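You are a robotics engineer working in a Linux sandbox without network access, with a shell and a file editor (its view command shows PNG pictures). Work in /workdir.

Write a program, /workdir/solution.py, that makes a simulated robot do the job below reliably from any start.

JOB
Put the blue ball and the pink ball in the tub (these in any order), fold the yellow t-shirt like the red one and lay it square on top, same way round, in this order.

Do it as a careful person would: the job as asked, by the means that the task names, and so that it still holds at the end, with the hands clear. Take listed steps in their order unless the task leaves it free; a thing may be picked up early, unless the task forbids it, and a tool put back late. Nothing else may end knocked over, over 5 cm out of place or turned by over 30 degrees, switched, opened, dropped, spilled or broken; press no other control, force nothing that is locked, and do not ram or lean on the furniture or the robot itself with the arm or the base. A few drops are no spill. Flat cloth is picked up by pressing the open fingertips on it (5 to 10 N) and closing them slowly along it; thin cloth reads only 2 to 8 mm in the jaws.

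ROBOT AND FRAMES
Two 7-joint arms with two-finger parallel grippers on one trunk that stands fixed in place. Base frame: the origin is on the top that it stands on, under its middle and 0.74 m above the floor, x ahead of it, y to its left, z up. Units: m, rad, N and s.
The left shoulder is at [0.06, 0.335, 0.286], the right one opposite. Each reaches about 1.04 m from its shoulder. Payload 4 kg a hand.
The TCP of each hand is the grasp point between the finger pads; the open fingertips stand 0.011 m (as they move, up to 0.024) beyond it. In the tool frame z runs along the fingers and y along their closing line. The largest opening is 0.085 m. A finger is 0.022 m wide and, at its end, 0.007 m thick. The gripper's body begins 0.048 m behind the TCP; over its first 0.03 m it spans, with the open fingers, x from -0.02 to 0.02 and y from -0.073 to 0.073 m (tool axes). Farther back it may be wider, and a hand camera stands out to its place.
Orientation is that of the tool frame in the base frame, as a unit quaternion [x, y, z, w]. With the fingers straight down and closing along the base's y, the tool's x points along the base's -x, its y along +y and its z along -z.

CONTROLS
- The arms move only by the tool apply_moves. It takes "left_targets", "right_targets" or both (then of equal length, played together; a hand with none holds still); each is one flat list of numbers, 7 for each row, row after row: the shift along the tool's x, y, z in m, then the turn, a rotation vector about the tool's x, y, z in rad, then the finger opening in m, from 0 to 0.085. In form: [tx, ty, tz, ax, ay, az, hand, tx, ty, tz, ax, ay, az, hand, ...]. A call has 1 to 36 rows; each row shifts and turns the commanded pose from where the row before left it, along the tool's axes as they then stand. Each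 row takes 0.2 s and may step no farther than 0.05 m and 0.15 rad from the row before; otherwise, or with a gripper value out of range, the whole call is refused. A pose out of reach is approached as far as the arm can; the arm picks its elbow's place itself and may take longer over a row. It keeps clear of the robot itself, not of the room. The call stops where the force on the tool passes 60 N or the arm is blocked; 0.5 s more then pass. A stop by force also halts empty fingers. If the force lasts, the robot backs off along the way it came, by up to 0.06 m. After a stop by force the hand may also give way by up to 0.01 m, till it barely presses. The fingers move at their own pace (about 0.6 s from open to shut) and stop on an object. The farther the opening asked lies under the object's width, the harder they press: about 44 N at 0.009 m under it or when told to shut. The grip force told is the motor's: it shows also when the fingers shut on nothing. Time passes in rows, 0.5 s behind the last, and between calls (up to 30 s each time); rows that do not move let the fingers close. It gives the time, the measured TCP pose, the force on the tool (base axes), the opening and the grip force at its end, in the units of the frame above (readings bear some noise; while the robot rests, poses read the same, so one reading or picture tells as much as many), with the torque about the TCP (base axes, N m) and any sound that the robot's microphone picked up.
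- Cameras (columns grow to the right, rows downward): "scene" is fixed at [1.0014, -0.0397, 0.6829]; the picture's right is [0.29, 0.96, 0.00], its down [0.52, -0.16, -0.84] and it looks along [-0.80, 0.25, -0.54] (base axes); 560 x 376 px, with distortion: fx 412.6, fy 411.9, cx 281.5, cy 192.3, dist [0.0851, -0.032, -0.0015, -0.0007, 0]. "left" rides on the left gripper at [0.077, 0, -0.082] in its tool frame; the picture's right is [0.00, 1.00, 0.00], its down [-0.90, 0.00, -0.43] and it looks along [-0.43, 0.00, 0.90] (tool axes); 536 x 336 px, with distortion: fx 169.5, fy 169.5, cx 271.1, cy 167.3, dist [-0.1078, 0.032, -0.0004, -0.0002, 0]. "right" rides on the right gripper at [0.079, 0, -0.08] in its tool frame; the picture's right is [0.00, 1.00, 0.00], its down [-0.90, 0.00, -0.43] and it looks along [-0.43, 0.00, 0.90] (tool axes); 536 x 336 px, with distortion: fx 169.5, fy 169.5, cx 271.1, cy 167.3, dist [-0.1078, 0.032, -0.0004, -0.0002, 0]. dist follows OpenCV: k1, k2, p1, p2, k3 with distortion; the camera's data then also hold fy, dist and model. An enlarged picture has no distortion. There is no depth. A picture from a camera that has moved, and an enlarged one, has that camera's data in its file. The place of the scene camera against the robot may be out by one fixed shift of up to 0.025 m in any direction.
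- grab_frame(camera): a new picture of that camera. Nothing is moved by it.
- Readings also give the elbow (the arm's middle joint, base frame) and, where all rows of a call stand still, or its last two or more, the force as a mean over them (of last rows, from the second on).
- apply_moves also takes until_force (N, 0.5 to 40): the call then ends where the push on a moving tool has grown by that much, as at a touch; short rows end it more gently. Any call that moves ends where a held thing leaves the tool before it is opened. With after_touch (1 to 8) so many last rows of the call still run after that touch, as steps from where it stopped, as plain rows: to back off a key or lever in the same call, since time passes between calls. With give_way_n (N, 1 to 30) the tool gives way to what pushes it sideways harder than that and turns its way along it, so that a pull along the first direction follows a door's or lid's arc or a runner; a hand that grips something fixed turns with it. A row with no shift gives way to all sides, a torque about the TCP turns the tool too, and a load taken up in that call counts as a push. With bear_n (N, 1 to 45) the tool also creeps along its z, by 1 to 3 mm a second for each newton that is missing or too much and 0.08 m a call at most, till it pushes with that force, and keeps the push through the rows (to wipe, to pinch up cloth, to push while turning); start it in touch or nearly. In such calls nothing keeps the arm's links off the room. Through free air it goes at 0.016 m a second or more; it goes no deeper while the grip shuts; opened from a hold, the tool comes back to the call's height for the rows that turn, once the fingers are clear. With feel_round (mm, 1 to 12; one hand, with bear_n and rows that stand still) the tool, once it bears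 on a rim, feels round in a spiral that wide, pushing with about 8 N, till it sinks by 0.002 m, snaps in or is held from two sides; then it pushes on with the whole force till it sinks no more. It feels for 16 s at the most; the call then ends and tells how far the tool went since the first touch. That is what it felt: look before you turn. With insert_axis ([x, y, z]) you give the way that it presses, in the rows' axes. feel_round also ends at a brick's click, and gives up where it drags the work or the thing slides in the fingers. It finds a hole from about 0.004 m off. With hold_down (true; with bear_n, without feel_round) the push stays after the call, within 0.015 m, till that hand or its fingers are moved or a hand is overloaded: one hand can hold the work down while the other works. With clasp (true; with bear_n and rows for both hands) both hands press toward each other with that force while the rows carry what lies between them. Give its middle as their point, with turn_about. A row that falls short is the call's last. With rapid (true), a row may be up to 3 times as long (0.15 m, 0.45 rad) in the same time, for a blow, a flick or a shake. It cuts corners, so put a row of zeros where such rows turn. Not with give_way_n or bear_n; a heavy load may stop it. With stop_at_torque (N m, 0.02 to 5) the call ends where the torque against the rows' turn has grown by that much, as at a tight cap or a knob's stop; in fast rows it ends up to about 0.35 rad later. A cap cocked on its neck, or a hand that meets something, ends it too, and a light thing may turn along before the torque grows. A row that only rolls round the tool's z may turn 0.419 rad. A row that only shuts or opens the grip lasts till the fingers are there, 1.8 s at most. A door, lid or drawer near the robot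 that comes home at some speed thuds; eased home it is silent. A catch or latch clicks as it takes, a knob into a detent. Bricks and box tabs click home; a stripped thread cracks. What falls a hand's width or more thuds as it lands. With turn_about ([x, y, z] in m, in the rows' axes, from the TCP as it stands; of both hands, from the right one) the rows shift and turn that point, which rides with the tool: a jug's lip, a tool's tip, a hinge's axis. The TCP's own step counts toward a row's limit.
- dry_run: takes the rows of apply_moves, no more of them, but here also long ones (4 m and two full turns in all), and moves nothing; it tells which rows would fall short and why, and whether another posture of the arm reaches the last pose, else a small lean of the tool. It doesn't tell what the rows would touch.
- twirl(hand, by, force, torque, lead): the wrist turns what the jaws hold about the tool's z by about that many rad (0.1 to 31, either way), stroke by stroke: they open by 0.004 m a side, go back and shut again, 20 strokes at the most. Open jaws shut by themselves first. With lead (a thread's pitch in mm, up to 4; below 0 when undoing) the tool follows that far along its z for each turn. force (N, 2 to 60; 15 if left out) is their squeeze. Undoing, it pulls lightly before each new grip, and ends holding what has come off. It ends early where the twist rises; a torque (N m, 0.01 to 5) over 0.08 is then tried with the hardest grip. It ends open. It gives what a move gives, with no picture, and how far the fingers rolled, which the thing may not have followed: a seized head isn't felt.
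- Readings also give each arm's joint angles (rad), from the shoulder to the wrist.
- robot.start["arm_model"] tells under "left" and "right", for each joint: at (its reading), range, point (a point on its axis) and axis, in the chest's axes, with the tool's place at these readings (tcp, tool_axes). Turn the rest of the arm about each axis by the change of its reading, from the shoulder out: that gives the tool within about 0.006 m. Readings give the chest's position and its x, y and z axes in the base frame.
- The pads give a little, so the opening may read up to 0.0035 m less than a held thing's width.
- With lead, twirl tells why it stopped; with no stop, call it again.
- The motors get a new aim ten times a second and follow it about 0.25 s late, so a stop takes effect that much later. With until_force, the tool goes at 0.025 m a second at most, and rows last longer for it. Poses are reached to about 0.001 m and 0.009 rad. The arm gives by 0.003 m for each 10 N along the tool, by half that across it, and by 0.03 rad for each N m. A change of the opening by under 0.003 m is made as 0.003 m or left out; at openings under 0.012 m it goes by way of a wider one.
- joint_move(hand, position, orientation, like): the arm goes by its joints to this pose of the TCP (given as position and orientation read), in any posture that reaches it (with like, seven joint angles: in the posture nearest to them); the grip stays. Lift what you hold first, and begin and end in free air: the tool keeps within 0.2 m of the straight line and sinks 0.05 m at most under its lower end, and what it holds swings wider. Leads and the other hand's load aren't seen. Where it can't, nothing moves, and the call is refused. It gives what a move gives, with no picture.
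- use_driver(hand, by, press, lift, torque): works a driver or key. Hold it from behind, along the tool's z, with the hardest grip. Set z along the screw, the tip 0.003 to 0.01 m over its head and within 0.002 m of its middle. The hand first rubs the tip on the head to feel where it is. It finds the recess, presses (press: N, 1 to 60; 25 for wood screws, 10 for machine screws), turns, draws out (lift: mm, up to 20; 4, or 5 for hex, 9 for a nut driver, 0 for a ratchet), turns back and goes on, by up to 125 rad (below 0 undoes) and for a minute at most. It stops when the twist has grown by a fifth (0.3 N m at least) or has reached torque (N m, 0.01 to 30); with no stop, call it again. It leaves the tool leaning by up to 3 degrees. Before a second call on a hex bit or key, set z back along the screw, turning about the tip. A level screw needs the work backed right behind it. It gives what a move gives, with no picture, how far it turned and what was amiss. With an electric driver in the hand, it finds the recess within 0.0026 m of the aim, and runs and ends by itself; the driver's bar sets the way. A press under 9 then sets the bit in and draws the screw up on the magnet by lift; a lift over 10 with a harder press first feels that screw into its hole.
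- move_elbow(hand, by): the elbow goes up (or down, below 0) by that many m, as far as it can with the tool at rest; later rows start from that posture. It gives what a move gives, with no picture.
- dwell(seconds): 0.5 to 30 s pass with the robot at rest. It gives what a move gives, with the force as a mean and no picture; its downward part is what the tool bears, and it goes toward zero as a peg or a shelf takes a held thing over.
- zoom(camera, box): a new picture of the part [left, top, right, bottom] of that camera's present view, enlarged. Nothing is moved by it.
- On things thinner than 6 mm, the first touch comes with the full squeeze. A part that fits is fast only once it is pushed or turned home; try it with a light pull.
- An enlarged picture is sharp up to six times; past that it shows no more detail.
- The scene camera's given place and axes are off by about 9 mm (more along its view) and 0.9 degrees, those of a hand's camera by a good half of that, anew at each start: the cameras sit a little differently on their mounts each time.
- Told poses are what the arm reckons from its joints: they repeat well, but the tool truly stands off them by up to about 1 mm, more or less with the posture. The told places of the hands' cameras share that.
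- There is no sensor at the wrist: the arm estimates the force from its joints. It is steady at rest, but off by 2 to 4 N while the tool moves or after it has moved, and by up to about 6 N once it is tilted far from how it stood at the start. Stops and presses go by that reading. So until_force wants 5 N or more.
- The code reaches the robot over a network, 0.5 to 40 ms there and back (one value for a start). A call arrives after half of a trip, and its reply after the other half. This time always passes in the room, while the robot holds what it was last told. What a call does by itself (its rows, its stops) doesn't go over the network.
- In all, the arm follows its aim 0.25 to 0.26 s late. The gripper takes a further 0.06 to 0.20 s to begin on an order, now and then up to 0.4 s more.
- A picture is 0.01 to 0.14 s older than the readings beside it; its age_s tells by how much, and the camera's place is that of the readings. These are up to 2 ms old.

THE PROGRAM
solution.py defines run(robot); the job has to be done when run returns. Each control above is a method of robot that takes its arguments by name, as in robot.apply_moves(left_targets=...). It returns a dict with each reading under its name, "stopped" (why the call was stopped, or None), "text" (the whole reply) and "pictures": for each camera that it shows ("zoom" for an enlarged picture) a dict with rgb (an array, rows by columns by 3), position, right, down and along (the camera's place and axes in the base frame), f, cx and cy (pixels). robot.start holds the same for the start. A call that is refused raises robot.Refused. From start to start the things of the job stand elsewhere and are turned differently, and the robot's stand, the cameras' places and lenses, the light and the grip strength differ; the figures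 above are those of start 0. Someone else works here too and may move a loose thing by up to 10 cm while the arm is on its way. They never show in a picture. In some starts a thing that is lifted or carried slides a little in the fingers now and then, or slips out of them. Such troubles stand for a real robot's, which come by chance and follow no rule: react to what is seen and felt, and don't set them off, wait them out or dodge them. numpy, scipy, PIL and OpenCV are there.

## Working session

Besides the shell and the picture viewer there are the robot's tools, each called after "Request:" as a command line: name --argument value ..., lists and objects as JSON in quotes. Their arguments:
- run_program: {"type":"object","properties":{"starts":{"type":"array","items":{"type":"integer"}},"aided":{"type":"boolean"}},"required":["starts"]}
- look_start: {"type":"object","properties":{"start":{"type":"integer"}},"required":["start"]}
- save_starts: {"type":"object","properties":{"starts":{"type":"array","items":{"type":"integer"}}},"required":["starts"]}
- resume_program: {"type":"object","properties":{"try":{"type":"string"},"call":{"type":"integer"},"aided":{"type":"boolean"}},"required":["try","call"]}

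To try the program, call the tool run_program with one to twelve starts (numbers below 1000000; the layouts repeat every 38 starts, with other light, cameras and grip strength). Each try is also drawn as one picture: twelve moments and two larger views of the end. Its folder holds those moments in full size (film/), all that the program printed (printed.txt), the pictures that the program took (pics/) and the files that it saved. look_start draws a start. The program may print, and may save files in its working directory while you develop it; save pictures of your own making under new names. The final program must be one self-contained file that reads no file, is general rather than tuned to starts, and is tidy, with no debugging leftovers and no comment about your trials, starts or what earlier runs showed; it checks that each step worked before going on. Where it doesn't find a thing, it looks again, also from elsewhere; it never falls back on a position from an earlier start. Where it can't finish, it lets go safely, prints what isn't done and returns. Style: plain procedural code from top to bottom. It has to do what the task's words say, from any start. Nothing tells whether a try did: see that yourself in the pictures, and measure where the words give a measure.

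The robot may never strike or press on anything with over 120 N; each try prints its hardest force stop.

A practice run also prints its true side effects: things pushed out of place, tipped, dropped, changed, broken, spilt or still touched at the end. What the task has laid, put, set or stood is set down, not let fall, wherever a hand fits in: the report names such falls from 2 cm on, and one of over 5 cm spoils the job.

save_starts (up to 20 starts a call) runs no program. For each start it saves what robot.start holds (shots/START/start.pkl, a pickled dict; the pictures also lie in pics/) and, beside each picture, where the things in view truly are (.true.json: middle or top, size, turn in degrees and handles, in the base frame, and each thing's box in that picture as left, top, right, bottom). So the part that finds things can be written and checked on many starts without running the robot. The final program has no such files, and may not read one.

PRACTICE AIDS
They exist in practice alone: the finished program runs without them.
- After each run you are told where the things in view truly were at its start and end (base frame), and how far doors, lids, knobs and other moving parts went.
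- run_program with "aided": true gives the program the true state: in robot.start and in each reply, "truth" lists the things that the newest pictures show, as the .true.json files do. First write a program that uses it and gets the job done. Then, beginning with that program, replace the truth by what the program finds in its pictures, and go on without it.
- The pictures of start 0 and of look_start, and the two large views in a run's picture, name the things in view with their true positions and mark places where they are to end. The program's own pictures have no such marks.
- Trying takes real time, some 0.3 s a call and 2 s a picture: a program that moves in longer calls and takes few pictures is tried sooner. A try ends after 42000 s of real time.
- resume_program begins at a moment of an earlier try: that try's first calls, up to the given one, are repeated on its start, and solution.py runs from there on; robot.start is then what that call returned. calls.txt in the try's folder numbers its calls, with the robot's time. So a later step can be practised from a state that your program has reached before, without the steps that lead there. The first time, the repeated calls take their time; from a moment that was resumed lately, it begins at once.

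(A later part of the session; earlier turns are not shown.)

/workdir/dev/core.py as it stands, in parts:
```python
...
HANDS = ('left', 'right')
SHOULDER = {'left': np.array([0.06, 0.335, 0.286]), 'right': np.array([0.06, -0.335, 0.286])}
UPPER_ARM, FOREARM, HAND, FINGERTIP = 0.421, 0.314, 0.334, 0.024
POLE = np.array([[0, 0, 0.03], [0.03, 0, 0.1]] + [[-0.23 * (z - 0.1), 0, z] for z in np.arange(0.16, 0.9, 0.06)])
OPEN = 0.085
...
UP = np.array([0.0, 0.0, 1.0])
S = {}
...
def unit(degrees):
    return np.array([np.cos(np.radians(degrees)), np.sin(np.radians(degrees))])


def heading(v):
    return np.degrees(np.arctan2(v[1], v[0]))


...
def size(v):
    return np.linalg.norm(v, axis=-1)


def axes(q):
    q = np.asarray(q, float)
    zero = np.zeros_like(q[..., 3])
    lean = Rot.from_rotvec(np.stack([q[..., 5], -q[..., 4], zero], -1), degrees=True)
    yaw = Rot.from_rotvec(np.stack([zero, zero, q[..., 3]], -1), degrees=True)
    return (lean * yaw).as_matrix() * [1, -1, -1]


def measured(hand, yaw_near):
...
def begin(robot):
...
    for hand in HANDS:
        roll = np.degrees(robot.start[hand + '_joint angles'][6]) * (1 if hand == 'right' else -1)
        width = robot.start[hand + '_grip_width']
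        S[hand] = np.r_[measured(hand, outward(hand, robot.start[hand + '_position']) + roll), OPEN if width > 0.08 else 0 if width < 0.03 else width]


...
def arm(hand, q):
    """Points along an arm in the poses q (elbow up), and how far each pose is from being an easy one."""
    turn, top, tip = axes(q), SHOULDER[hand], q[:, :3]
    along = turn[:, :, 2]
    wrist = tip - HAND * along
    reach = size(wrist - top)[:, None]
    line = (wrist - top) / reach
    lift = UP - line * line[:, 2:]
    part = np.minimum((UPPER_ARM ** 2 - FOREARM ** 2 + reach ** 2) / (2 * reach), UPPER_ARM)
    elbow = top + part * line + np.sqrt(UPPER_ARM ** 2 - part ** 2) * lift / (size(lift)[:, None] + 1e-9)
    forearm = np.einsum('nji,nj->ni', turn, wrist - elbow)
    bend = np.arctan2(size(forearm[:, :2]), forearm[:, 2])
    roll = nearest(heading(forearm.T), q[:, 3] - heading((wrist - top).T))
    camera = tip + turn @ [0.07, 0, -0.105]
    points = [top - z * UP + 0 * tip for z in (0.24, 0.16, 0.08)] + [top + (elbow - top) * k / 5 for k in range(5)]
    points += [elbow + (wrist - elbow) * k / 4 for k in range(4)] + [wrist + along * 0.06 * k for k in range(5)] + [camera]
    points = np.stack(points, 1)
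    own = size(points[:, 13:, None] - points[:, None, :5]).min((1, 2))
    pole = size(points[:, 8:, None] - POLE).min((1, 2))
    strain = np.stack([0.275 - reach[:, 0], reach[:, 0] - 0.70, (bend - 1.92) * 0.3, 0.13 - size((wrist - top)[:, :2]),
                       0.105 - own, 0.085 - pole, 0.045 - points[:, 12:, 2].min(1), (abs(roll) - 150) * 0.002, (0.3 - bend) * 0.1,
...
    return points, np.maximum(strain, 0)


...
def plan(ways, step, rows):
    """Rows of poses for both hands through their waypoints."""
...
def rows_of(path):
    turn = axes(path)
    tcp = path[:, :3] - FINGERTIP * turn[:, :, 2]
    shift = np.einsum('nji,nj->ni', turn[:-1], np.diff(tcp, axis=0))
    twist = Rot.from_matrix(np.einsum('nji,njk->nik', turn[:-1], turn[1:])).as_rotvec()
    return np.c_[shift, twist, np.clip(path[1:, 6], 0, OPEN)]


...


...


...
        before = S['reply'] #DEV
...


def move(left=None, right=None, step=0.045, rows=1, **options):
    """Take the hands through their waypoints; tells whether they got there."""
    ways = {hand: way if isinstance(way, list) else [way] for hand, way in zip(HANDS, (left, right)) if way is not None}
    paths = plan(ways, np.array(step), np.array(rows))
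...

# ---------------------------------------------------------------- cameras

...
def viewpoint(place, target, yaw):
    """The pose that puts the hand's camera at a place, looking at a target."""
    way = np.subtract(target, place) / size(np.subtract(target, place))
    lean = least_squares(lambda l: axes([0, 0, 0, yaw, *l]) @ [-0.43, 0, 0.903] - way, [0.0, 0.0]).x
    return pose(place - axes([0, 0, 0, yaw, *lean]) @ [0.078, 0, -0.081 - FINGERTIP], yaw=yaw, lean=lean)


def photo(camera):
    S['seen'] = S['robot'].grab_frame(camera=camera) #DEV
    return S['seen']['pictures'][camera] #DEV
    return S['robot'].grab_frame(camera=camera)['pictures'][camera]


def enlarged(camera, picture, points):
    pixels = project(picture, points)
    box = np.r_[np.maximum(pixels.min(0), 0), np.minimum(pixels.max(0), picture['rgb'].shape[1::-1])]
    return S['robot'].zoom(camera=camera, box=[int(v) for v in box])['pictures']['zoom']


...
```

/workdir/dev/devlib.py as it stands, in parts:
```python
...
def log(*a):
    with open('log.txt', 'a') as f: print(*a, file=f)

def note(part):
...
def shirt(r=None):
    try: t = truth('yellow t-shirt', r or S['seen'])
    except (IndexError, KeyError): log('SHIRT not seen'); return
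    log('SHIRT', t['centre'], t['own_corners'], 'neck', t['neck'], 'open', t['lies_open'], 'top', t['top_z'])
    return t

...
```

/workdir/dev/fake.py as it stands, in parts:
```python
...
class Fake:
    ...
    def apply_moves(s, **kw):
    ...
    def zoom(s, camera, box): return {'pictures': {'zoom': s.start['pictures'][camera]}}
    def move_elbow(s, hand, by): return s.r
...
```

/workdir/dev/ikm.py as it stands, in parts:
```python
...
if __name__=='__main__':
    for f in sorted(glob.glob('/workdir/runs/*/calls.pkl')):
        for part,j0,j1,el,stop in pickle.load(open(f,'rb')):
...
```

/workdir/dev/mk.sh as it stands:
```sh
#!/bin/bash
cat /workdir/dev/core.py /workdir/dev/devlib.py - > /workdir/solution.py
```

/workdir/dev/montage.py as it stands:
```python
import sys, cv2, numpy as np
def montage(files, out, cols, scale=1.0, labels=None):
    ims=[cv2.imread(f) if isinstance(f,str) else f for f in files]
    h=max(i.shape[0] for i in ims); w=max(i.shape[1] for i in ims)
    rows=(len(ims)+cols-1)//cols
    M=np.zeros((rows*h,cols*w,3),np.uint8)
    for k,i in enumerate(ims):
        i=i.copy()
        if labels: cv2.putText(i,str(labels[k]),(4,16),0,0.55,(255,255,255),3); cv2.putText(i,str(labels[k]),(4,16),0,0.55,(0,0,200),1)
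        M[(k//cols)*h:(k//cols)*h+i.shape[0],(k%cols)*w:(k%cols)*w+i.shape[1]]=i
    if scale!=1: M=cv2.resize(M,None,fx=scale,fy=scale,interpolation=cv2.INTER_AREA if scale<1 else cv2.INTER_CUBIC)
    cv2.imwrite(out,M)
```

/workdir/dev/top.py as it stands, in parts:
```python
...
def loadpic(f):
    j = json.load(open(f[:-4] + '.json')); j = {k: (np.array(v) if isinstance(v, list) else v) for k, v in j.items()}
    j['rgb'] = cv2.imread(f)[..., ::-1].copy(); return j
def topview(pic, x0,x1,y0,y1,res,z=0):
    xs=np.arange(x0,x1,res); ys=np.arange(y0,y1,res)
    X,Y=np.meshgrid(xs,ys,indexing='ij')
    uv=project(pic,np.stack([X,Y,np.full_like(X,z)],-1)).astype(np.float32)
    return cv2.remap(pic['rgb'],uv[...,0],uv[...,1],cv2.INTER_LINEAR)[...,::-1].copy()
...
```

View /workdir/view/a.png

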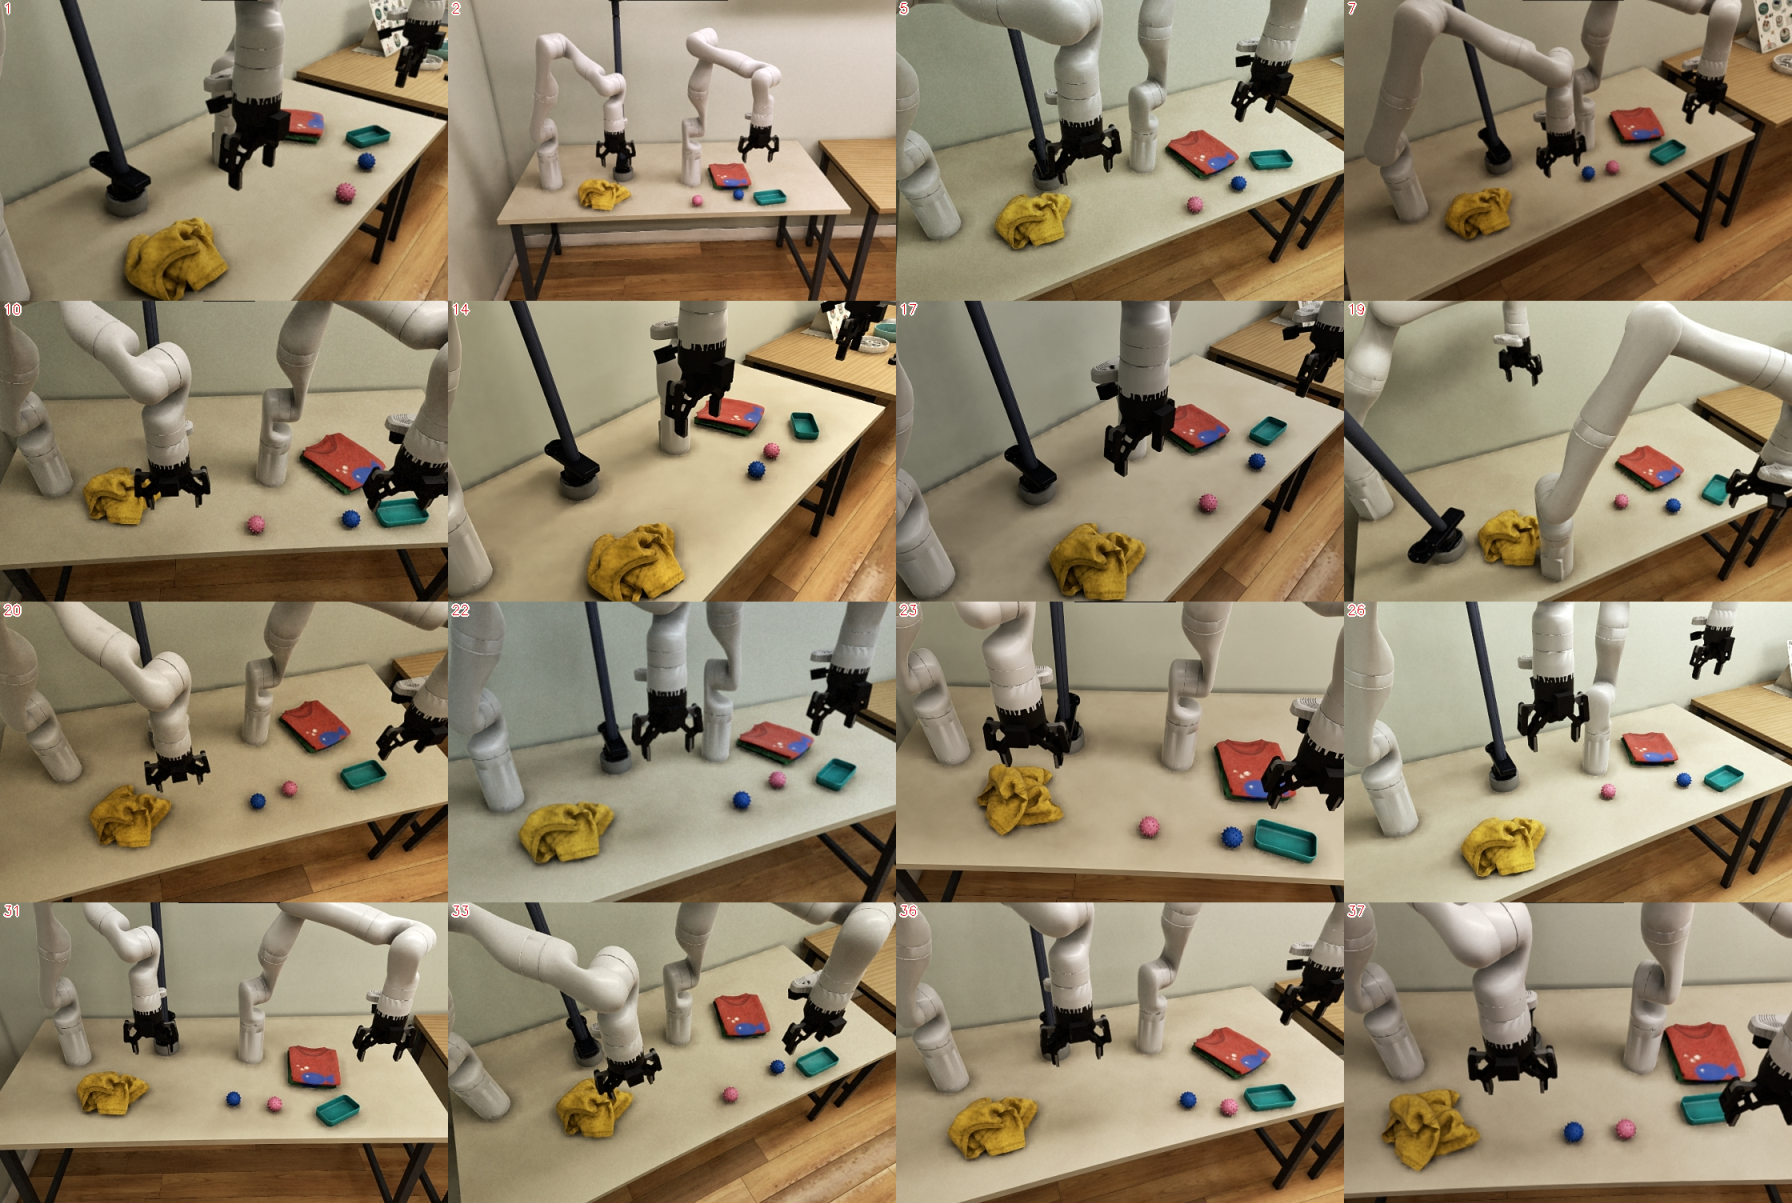

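```bash
cd /workdir; python3 - <<'E'
s=open('dev/core.py').read()
a=s.index("def raise_elbow(hand):"); b=s.index("# ---------------------------------------------------------------- cameras")
s=s[:a]+'''def tool_from_joints(hand, angles):
    """The tool's place and axes, its Jacobian and the elbow at these joint angles."""
    model = S['model'][hand]
    turn, shift, points, lines = np.eye(3), SHOULDER[hand][2] * UP, [], []
    for point, line, change in zip(np.array(model['point']), np.array(model['axis']), angles - model['at']):
        points.append(turn @ point + shift)
        lines.append(turn @ line)
        turn = turn @ cv2.Rodrigues(line * change)[0]
        shift = points[-1] - turn @ point
    tcp = turn @ model['tcp'] + shift
    return tcp, turn @ np.transpose(model['tool_axes']), np.c_[np.cross(lines, tcp - points), lines].T, points[3]


def elbow_drift(hand, path):
    """How far the elbow will swing aside along a path, as the arm moves its joints no more than it must."""
    angles, elbows = np.array(S['reply'][hand + '_joint angles'], float), []
    for tip, wanted in zip(path[:, :3], axes(path)):
        for part in (0.4, 0.7, 1.0):
            tcp, turn, slope, elbow = tool_from_joints(hand, angles)
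            miss = np.r_[tip - FINGERTIP * wanted[:, 2] - tcp, Rot.from_matrix(wanted @ turn.T).as_rotvec()]
            angles += part * slope.T @ np.linalg.solve(slope @ slope.T + 1e-4 * np.eye(6), miss)
        elbows.append(tool_from_joints(hand, angles)[3])
    return size(elbows - arm(hand, path)[0][:, 8])


def rows_with_elbow_up(hand, path):
    """Lift the elbow back up if it has swung aside; gives the number of rows for which it will stay there."""
    drift = elbow_drift(hand, path)
    if drift.max() > DRIFT and drift[0] > 0.06:
        before = S['reply'] #DEV
        S['reply'] = S['robot'].move_elbow(hand=hand, by=0.1)
        log('   ELBOW', hand, round(drift[0], 2), round(drift.max(), 2), '->', np.round(elbow_drift(hand, path)[[0, -1]], 2), round(S['reply']['time'] - before['time'], 1), 's') #DEV
        drift = elbow_drift(hand, path)
    too_far = drift > max(DRIFT, drift[0] + 0.03)
    return max(too_far.argmax() - 1, 3) if too_far.any() else len(path) - 1


def move(left=None, right=None, step=0.045, rows=1, **options):
    """Take the hands through their waypoints; tells whether they got there."""
    ways = {hand: way if isinstance(way, list) else [way] for hand, way in zip(HANDS, (left, right)) if way is not None}
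    paths = plan(ways, np.array(step), np.array(rows))
    steps = [rows_of(paths[hand]) for hand in ways]
    parts = np.max([np.maximum(size(s[:, :3]) / 0.048, size(s[:, 3:6]) / 0.14) for s in steps], 0)
    at = np.r_[0, np.cumsum(np.maximum(np.ceil(parts), 1))]
    paths = {hand: np.stack([np.interp(np.arange(at[-1] + 1), at, column) for column in paths[hand].T], 1) for hand in ways}
    first, arrived = 0, True
    while arrived and first < at[-1]:
        count = min(rows_with_elbow_up(hand, path[first:first + 37]) for hand, path in paths.items())
        part = {hand: path[first:first + count + 1] for hand, path in paths.items()}
        S['reply'] = S['robot'].apply_moves(**{hand + '_targets': rows_of(path).ravel().tolist() for hand, path in part.items()}, **options)
        note(part) #DEV
        now = {hand: measured(hand, path[-1, 3]) for hand, path in part.items()}
        arrived = not S['reply']['stopped'] and all(size(now[hand][:3] - path[-1, :3]) < 0.015 and size(now[hand][3:] - path[-1, 3:6]) < 6
                                                    for hand, path in part.items())
        for hand, path in part.items():
            S[hand] = path[-1 if arrived else size(path[:, :3] - now[hand][:3]).argmin()].copy()
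            if options or not arrived:
                S[hand][:6] = measured(hand, S[hand][3])
        first += count
    if not arrived: log('   SHORT') #DEV
    return arrived


'''+s[b:]
s=s.replace("OPEN = 0.085\n","OPEN = 0.085\nDRIFT = 0.14\n")
s=s.replace("    S['robot'], S['reply'] = robot, robot.start\n","    robot.start.setdefault('arm_model', pickle.load(open('/workdir/shots/25/start.pkl', 'rb'))['arm_model']) #DEV\n    S['robot'], S['reply'], S['model'] = robot, robot.start, robot.start['arm_model']\n")
s=s.replace("(0.3 - bend) * 0.1], 1)","(0.3 - bend) * 0.1,\n                       0.4 * (((top - elbow)[:, :2] * unit(heading(line.T)).T).sum(1) - 0.17)], 1)")
open('dev/core.py','w').write(s)
s=open('dev/devlib.py').read()
s='\n'.join(l for l in s.split('\n') if "S.setdefault('calls'" not in l and "calls.pkl" not in l)
open('dev/devlib.py','w').write(s)
E
cat > /tmp/body.py <<'E'
def run(robot):
    begin(robot)
    move(left=viewpoint([0.27, 0.57, 0.45], [0.17, 0.55, 0], 20), right=viewpoint([0.3, -0.08, 0.42], [0.2, -0.08, 0], 0))
    p = photo('left'); enlarged('left', p, [[0.5, 0.85, 0], [-0.1, 0.2, 0], [-0.1, 0.85, 0], [0.5, 0.2, 0]])
    pickle.dump(S['seen']['truth'], open('truthL.pkl', 'wb'))
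    p = photo('right'); t = shirt(); c = t['centre']
    pickle.dump(S['seen']['truth'], open('truthR.pkl', 'wb'))
    enlarged('right', p, [[c[0] + 0.16, c[1] + 0.2, 0], [c[0] - 0.16, c[1] - 0.2, 0]])
    for h in HANDS:
        t0 = S['reply']['time']; e0 = elbow_drift(h, S[h][None])
        S['reply'] = robot.move_elbow(hand=h, by=0.1)
        log('elbow', h, e0, elbow_drift(h, S[h][None]), S['reply']['time'] - t0, S['reply']['text'][:200])
E
dev/mk.sh < /tmp/body.py
```

```text
(no output)
```

Request:
run_program --starts '[2,7,10,17,20,21,23,33,37,5,30,26]' --aided true

```text
start 2: the program ran to its end; ended at 10 s after 8 calls; force stops 0; side effects: none; picture: runs/024_start2/film.png
truly, at the start (base frame, m): blue ball middle [0.22, 0.53, 0.024], turned -43.0 degrees; tub top [0.24, 0.667, 0.004], turned 100.0 degrees; pink ball middle [0.259, 0.34, 0.024], turned 57.0 degrees; yellow t-shirt middle [0.182, -0.089, 0.029], its own corners (two of the hem, then the upper outer ends) [[0.255, -0.069, 0.002], [0.225, -0.057, 0.001], [0.125, -0.115, 0.001], [0.273, -0.033, 0.002]], the middle of its top edge [0.246, -0.117, 0.036], 23% lying open; tub middle [0.24, 0.667, 0.015], turned 100.0 degrees
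truly, at the end (base frame, m): blue ball middle [0.22, 0.53, 0.024], turned -43.0 degrees; tub top [0.24, 0.667, 0.004], turned 100.0 degrees; pink ball middle [0.259, 0.34, 0.024], turned 57.0 degrees; yellow t-shirt middle [0.182, -0.089, 0.029], its own corners (two of the hem, then the upper outer ends) [[0.255, -0.069, 0.002], [0.225, -0.057, 0.001], [0.125, -0.115, 0.001], [0.273, -0.033, 0.002]], the middle of its top edge [0.246, -0.117, 0.036], 23% lying open; tub middle [0.24, 0.667, 0.015], turned 100.0 degrees; folded red t-shirt middle [0.043, 0.52, 0.031], turned 91.0 degrees; folded green t-shirt middle [0.033, 0.517, 0.01], turned 88.0 degrees

start 7: the program ran to its end; ended at 11 s after 9 calls; force stops 0; side effects: none; picture: runs/024_start7/film.png
truly, at the start (base frame, m): blue ball middle [0.229, 0.247, 0.024], turned -165.0 degrees; tub top [0.286, 0.567, 0.004], turned 95.0 degrees; pink ball middle [0.25, 0.338, 0.024], turned -127.0 degrees; yellow t-shirt middle [0.189, -0.156, 0.029], its own corners (two of the hem, then the upper outer ends) [[0.258, -0.123, 0.002], [0.227, -0.117, 0.001], [0.138, -0.191, 0.001], [0.269, -0.084, 0.002]], the middle of its top edge [0.257, -0.172, 0.036], 23% lying open; tub middle [0.286, 0.567, 0.015], turned 95.0 degrees
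truly, at the end (base frame, m): blue ball middle [0.229, 0.247, 0.024], turned -165.0 degrees; tub top [0.286, 0.567, 0.004], turned 95.0 degrees; pink ball middle [0.25, 0.338, 0.024], turned -127.0 degrees; yellow t-shirt middle [0.189, -0.156, 0.029], its own corners (two of the hem, then the upper outer ends) [[0.258, -0.123, 0.002], [0.227, -0.117, 0.001], [0.138, -0.191, 0.001], [0.269, -0.084, 0.002]], the middle of its top edge [0.257, -0.172, 0.036], 23% lying open; folded red t-shirt middle [0.082, 0.579, 0.031], turned 68.0 degrees; tub middle [0.286, 0.567, 0.015], turned 95.0 degrees; folded green t-shirt middle [0.073, 0.575, 0.01], turned 66.0 degrees

start 10: the program ran to its end; ended at 11 s after 9 calls; force stops 0; side effects: none; picture: runs/024_start10/film.png
truly, at the start (base frame, m): blue ball middle [0.249, 0.528, 0.024], turned 107.0 degrees; tub top [0.23, 0.675, 0.004], turned 95.0 degrees; pink ball middle [0.253, 0.26, 0.024], turned -145.0 degrees; yellow t-shirt middle [0.119, -0.13, 0.029], its own corners (two of the hem, then the upper outer ends) [[0.19, -0.105, 0.002], [0.16, -0.095, 0.001], [0.065, -0.161, 0.001], [0.206, -0.067, 0.002]], the middle of its top edge [0.186, -0.153, 0.036], 23% lying open; tub middle [0.23, 0.675, 0.015], turned 95.0 degrees
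truly, at the end (base frame, m): blue ball middle [0.249, 0.528, 0.024], turned 107.0 degrees; tub top [0.23, 0.675, 0.004], turned 95.0 degrees; pink ball middle [0.253, 0.26, 0.024], turned -145.0 degrees; yellow t-shirt middle [0.119, -0.13, 0.029], its own corners (two of the hem, then the upper outer ends) [[0.19, -0.105, 0.002], [0.16, -0.095, 0.001], [0.065, -0.161, 0.001], [0.206, -0.067, 0.002]], the middle of its top edge [0.186, -0.153, 0.036], 23% lying open; tub middle [0.23, 0.675, 0.015], turned 95.0 degrees; folded red t-shirt middle [0.021, 0.564, 0.031], turned 124.0 degrees; folded green t-shirt middle [0.016, 0.559, 0.01], turned 122.0 degrees

start 17: the program ran to its end; ended at 12 s after 8 calls; force stops 0; side effects: none; picture: runs/024_start17/film.png
truly, at the start (base frame, m): blue ball middle [0.384, 0.55, 0.024], turned 69.0 degrees; tub top [0.326, 0.725, 0.004], turned 90.0 degrees; pink ball middle [0.38, 0.301, 0.024], turned -173.0 degrees; yellow t-shirt middle [0.289, -0.041, 0.029], its own corners (two of the hem, then the upper outer ends) [[0.362, -0.063, 0.002], [0.343, -0.038, 0.001], [0.228, -0.032, 0.001], [0.397, -0.042, 0.002]], the middle of its top edge [0.329, -0.099, 0.036], 23% lying open; tub middle [0.326, 0.725, 0.015], turned 90.0 degrees
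truly, at the end (base frame, m): blue ball middle [0.384, 0.55, 0.024], turned 69.0 degrees; tub top [0.326, 0.725, 0.004], turned 90.0 degrees; pink ball middle [0.38, 0.301, 0.024], turned -173.0 degrees; yellow t-shirt middle [0.289, -0.041, 0.029], its own corners (two of the hem, then the upper outer ends) [[0.362, -0.063, 0.002], [0.343, -0.038, 0.001], [0.228, -0.032, 0.001], [0.397, -0.042, 0.002]], the middle of its top edge [0.329, -0.099, 0.036], 23% lying open; folded red t-shirt middle [0.126, 0.553, 0.031], turned 82.0 degrees; folded green t-shirt middle [0.116, 0.557, 0.01], turned 79.0 degrees; tub middle [0.326, 0.725, 0.015], turned 90.0 degrees

start 20: the program ran to its end; ended at 11 s after 8 calls; force stops 0; side effects: none; picture: runs/024_start20/film.png
truly, at the start (base frame, m): blue ball middle [0.34, 0.251, 0.024], turned 116.0 degrees; tub top [0.325, 0.623, 0.004], turned 96.0 degrees; pink ball middle [0.32, 0.365, 0.024], turned -49.0 degrees; yellow t-shirt middle [0.286, -0.15, 0.029], its own corners (two of the hem, then the upper outer ends) [[0.36, -0.131, 0.002], [0.331, -0.119, 0.001], [0.23, -0.175, 0.001], [0.378, -0.095, 0.002]], the middle of its top edge [0.35, -0.179, 0.036], 23% lying open; tub middle [0.325, 0.623, 0.015], turned 96.0 degrees
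truly, at the end (base frame, m): blue ball middle [0.34, 0.251, 0.024], turned 116.0 degrees; tub top [0.325, 0.623, 0.004], turned 96.0 degrees; pink ball middle [0.32, 0.365, 0.024], turned -49.0 degrees; yellow t-shirt middle [0.286, -0.15, 0.029], its own corners (two of the hem, then the upper outer ends) [[0.36, -0.131, 0.002], [0.331, -0.119, 0.001], [0.23, -0.175, 0.001], [0.378, -0.095, 0.002]], the middle of its top edge [0.35, -0.179, 0.036], 23% lying open; folded red t-shirt middle [0.076, 0.555, 0.031], turned 107.0 degrees; tub middle [0.325, 0.623, 0.015], turned 96.0 degrees; folded green t-shirt middle [0.066, 0.544, 0.01], turned 104.0 degrees

start 21: the program ran to its end; ended at 12 s after 9 calls; force stops 0; side effects: none; picture: runs/024_start21/film.png
truly, at the start (base frame, m): blue ball middle [0.291, 0.577, 0.024], turned 58.0 degrees; tub top [0.284, 0.705, 0.004], turned -119.0 degrees; pink ball middle [0.278, 0.335, 0.024], turned -57.0 degrees; yellow t-shirt middle [0.205, -0.092, 0.029], its own corners (two of the hem, then the upper outer ends) [[0.28, -0.103, 0.002], [0.258, -0.081, 0.001], [0.143, -0.092, 0.001], [0.312, -0.077, 0.002]], the middle of its top edge [0.253, -0.144, 0.036], 23% lying open; tub middle [0.284, 0.705, 0.015], turned -119.0 degrees
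truly, at the end (base frame, m): blue ball middle [0.291, 0.577, 0.024], turned 58.0 degrees; tub top [0.284, 0.705, 0.004], turned -119.0 degrees; pink ball middle [0.278, 0.335, 0.024], turned -57.0 degrees; yellow t-shirt middle [0.205, -0.092, 0.029], its own corners (two of the hem, then the upper outer ends) [[0.28, -0.103, 0.002], [0.258, -0.081, 0.001], [0.143, -0.092, 0.001], [0.312, -0.077, 0.002]], the middle of its top edge [0.253, -0.144, 0.036], 23% lying open; folded red t-shirt middle [0.074, 0.553, 0.031], turned 100.0 degrees; folded green t-shirt middle [0.063, 0.541, 0.01], turned 97.0 degrees; tub middle [0.284, 0.705, 0.015], turned -119.0 degrees

start 23: the program ran to its end; ended at 12 s after 9 calls; force stops 0; side effects: none; picture: runs/024_start23/film.png
truly, at the start (base frame, m): blue ball middle [0.336, 0.443, 0.024], turned -92.0 degrees; tub top [0.335, 0.566, 0.004], turned 72.0 degrees; pink ball middle [0.314, 0.245, 0.024], turned 93.0 degrees; yellow t-shirt middle [0.223, -0.103, 0.029], its own corners (two of the hem, then the upper outer ends) [[0.295, -0.126, 0.002], [0.277, -0.1, 0.001], [0.162, -0.093, 0.001], [0.33, -0.106, 0.002]], the middle of its top edge [0.262, -0.161, 0.036], 22% lying open; tub middle [0.335, 0.566, 0.015], turned 72.0 degrees
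truly, at the end (base frame, m): blue ball middle [0.336, 0.443, 0.024], turned -92.0 degrees; tub top [0.335, 0.566, 0.004], turned 72.0 degrees; pink ball middle [0.314, 0.245, 0.024], turned 93.0 degrees; yellow t-shirt middle [0.223, -0.103, 0.029], its own corners (two of the hem, then the upper outer ends) [[0.295, -0.126, 0.002], [0.277, -0.1, 0.001], [0.162, -0.093, 0.001], [0.33, -0.106, 0.002]], the middle of its top edge [0.262, -0.161, 0.036], 22% lying open; folded red t-shirt middle [0.102, 0.537, 0.031], turned 92.0 degrees; folded green t-shirt middle [0.092, 0.532, 0.01], turned 90.0 degrees; tub middle [0.335, 0.566, 0.015], turned 72.0 degrees

start 33: the program ran to its end; ended at 11 s after 9 calls; force stops 0; side effects: none; picture: runs/024_start33/film.png
truly, at the start (base frame, m): blue ball middle [0.355, 0.563, 0.024], turned 84.0 degrees; tub top [0.396, 0.702, 0.004], turned 91.0 degrees; pink ball middle [0.375, 0.36, 0.024], turned 108.0 degrees; yellow t-shirt middle [0.211, -0.06, 0.029], its own corners (two of the hem, then the upper outer ends) [[0.286, -0.059, 0.002], [0.261, -0.04, 0.001], [0.15, -0.071, 0.001], [0.313, -0.028, 0.002]], the middle of its top edge [0.266, -0.103, 0.036], 22% lying open; tub middle [0.396, 0.702, 0.015], turned 91.0 degrees
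truly, at the end (base frame, m): blue ball middle [0.355, 0.563, 0.024], turned 84.0 degrees; tub top [0.396, 0.702, 0.004], turned 91.0 degrees; pink ball middle [0.375, 0.36, 0.024], turned 108.0 degrees; yellow t-shirt middle [0.211, -0.06, 0.029], its own corners (two of the hem, then the upper outer ends) [[0.286, -0.059, 0.002], [0.261, -0.04, 0.001], [0.15, -0.071, 0.001], [0.313, -0.028, 0.002]], the middle of its top edge [0.266, -0.103, 0.036], 22% lying open; folded red t-shirt middle [0.086, 0.595, 0.031], turned 70.0 degrees; folded green t-shirt middle [0.077, 0.592, 0.01], turned 68.0 degrees; tub middle [0.396, 0.702, 0.015], turned 91.0 degrees

start 37: the program ran to its end; ended at 13 s after 10 calls; force stops 0; side effects: none; picture: runs/024_start37/film.png
truly, at the start (base frame, m): blue ball middle [0.299, 0.131, 0.024], turned 138.0 degrees; tub top [0.237, 0.48, 0.004], turned 96.0 degrees; pink ball middle [0.295, 0.259, 0.024], turned -48.0 degrees; yellow t-shirt middle [0.259, -0.233, 0.029], its own corners (two of the hem, then the upper outer ends) [[0.334, -0.245, 0.002], [0.312, -0.222, 0.001], [0.197, -0.232, 0.001], [0.365, -0.22, 0.002]], the middle of its top edge [0.306, -0.285, 0.036], 22% lying open; tub middle [0.237, 0.48, 0.015], turned 96.0 degrees
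truly, at the end (base frame, m): blue ball middle [0.299, 0.131, 0.024], turned 138.0 degrees; tub top [0.237, 0.48, 0.004], turned 96.0 degrees; pink ball middle [0.295, 0.259, 0.024], turned -48.0 degrees; yellow t-shirt middle [0.259, -0.233, 0.029], its own corners (two of the hem, then the upper outer ends) [[0.334, -0.245, 0.002], [0.312, -0.222, 0.001], [0.197, -0.232, 0.001], [0.365, -0.22, 0.002]], the middle of its top edge [0.306, -0.285, 0.036], 22% lying open; tub middle [0.237, 0.48, 0.015], turned 96.0 degrees; folded red t-shirt middle [0.044, 0.51, 0.031], turned 92.0 degrees; folded green t-shirt middle [0.034, 0.506, 0.01], turned 89.0 degrees

start 5: the program ran to its end; ended at 11 s after 9 calls; force stops 0; side effects: none; picture: runs/024_start5/film.png
truly, at the start (base frame, m): blue ball middle [0.294, 0.568, 0.024], turned 117.0 degrees; tub top [0.24, 0.755, 0.004], turned 72.0 degrees; pink ball middle [0.313, 0.384, 0.024], turned 33.0 degrees; yellow t-shirt middle [0.151, -0.091, 0.029], its own corners (two of the hem, then the upper outer ends) [[0.22, -0.059, 0.002], [0.189, -0.053, 0.001], [0.1, -0.125, 0.001], [0.232, -0.02, 0.002]], the middle of its top edge [0.219, -0.108, 0.036], 23% lying open; folded red t-shirt middle [0.106, 0.551, 0.031], turned 99.0 degrees; folded green t-shirt middle [0.094, 0.54, 0.01], turned 96.0 degrees
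truly, at the end (base frame, m): blue ball middle [0.294, 0.568, 0.024], turned 117.0 degrees; tub top [0.24, 0.755, 0.004], turned 72.0 degrees; pink ball middle [0.313, 0.384, 0.024], turned 33.0 degrees; yellow t-shirt middle [0.151, -0.091, 0.029], its own corners (two of the hem, then the upper outer ends) [[0.22, -0.059, 0.002], [0.189, -0.053, 0.001], [0.1, -0.125, 0.001], [0.232, -0.02, 0.002]], the middle of its top edge [0.219, -0.108, 0.036], 23% lying open; folded red t-shirt middle [0.106, 0.551, 0.031], turned 99.0 degrees; folded green t-shirt middle [0.094, 0.54, 0.01], turned 96.0 degrees; tub middle [0.24, 0.755, 0.015], turned 72.0 degrees

start 30: the program ran to its end; ended at 9 s after 7 calls; force stops 0; side effects: none; picture: runs/024_start30/film.png
truly, at the start (base frame, m): blue ball middle [0.361, 0.316, 0.024], turned 120.0 degrees; tub top [0.301, 0.6, 0.004], turned 91.0 degrees; pink ball middle [0.356, 0.468, 0.024], turned -103.0 degrees; yellow t-shirt middle [0.201, -0.112, 0.029], its own corners (two of the hem, then the upper outer ends) [[0.271, -0.083, 0.002], [0.241, -0.075, 0.001], [0.148, -0.145, 0.001], [0.285, -0.045, 0.002]], the middle of its top edge [0.269, -0.132, 0.036], 22% lying open; tub middle [0.301, 0.6, 0.015], turned 91.0 degrees; folded red t-shirt middle [0.111, 0.51, 0.031], turned 80.0 degrees; folded green t-shirt middle [0.101, 0.512, 0.01], turned 78.0 degrees
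truly, at the end (base frame, m): blue ball middle [0.361, 0.316, 0.024], turned 120.0 degrees; tub top [0.301, 0.6, 0.004], turned 91.0 degrees; pink ball middle [0.356, 0.468, 0.024], turned -103.0 degrees; yellow t-shirt middle [0.201, -0.112, 0.029], its own corners (two of the hem, then the upper outer ends) [[0.271, -0.083, 0.002], [0.241, -0.075, 0.001], [0.148, -0.145, 0.001], [0.285, -0.045, 0.002]], the middle of its top edge [0.269, -0.132, 0.036], 22% lying open; folded red t-shirt middle [0.111, 0.51, 0.031], turned 80.0 degrees; tub middle [0.301, 0.6, 0.015], turned 91.0 degrees; folded green t-shirt middle [0.101, 0.512, 0.01], turned 78.0 degrees

start 26: the program ran to its end; ended at 9 s after 7 calls; force stops 0; side effects: none; picture: runs/024_start26/film.png
truly, at the start (base frame, m): blue ball middle [0.277, 0.557, 0.024], turned 82.0 degrees; tub top [0.322, 0.696, 0.004], turned 98.0 degrees; pink ball middle [0.216, 0.289, 0.024], turned -51.0 degrees; yellow t-shirt middle [0.274, -0.092, 0.029], its own corners (two of the hem, then the upper outer ends) [[0.347, -0.071, 0.002], [0.317, -0.06, 0.001], [0.218, -0.118, 0.001], [0.364, -0.034, 0.002]], the middle of its top edge [0.339, -0.119, 0.036], 22% lying open; folded red t-shirt middle [0.05, 0.583, 0.031], turned 68.0 degrees; folded green t-shirt middle [0.04, 0.579, 0.01], turned 66.0 degrees; tub middle [0.322, 0.696, 0.015], turned 98.0 degrees
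truly, at the end (base frame, m): blue ball middle [0.277, 0.557, 0.024], turned 82.0 degrees; tub top [0.322, 0.696, 0.004], turned 98.0 degrees; pink ball middle [0.216, 0.289, 0.024], turned -51.0 degrees; yellow t-shirt middle [0.274, -0.092, 0.029], its own corners (two of the hem, then the upper outer ends) [[0.347, -0.071, 0.002], [0.317, -0.06, 0.001], [0.218, -0.118, 0.001], [0.364, -0.034, 0.002]], the middle of its top edge [0.339, -0.119, 0.036], 22% lying open; folded red t-shirt middle [0.05, 0.583, 0.031], turned 68.0 degrees; folded green t-shirt middle [0.04, 0.579, 0.01], turned 66.0 degrees; tub middle [0.322, 0.696, 0.015], turned 98.0 degrees
```

```bash
cd /workdir; grep -h -i "elbow" runs/024_start{2,7,37,23,21}/log.txt | cut -c1-110 | grep -v "^time\|^left\|^right" | head -16; python3 - <<'E'
import sys,glob,pickle; sys.path.insert(0,'dev')
from top import *
T=pickle.load(open('dev/T.pkl','rb'))
ims=[];L=[]
for d in sorted(glob.glob('runs/024_*')):
    k=int(d.split('start')[1])
    for t in pickle.load(open(d+'/truthL.pkl','rb')):
        if 'centre' in t and 'yaw' in t: T[k].setdefault(t['name'],t)
    z=sorted(glob.glob(d+'/pics/*zoom.png'))
    c=T[k]['yellow t-shirt']['centre']
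    if k in (2,7,10,23,37,17):
        ims+=[topview(loadpic(z[0]),-0.1,0.5,0.2,0.85,0.0018,0.03),topview(loadpic(z[1]),c[0]-0.16,c[0]+0.16,c[1]-0.18,c[1]+0.18,0.001,0.02)]; L+=[str(k),'']
pickle.dump(T,open('dev/T.pkl','wb'))
montage(ims,'view/a.png',4,1,L)
E
```

```text
elbow left [0.13724048] [0.05187423] 2.0999999999999996 time: 9.6
elbow right [0.00504437] [0.00504437] 0.8000000000000007 time: 10.4
   ELBOW left 0.13 0.16 -> [0.03 0.05] 2.1 s
elbow left [0.04876771] [0.04880141] 0.9000000000000004 time: 10.5
elbow right [0.01162819] [0.01162819] 0.8000000000000007 time: 11.3
   ELBOW left 0.09 0.33 -> [0.07 0.28] 1.2 s
   ELBOW left 0.12 0.27 -> [0.02 0.07] 2.5 s
elbow left [0.07280549] [0.07287365] 0.8000000000000007 time: 12.4
elbow right [0.00566504] [0.00566504] 0.9000000000000004 time: 13.3
   ELBOW left 0.13 0.18 -> [0.03 0.05] 2.3 s
elbow left [0.04694555] [0.04701092] 1.0 time: 11.0
elbow right [0.00495074] [0.00495074] 0.8000000000000007 time: 11.8
   ELBOW left 0.13 0.14 -> [0.01 0.02] 2.5 s
elbow left [0.01732297] [0.0173637] 1.0 time: 11.1
elbow right [0.00678973] [0.00678973] 0.8000000000000007 time: 11.9
```

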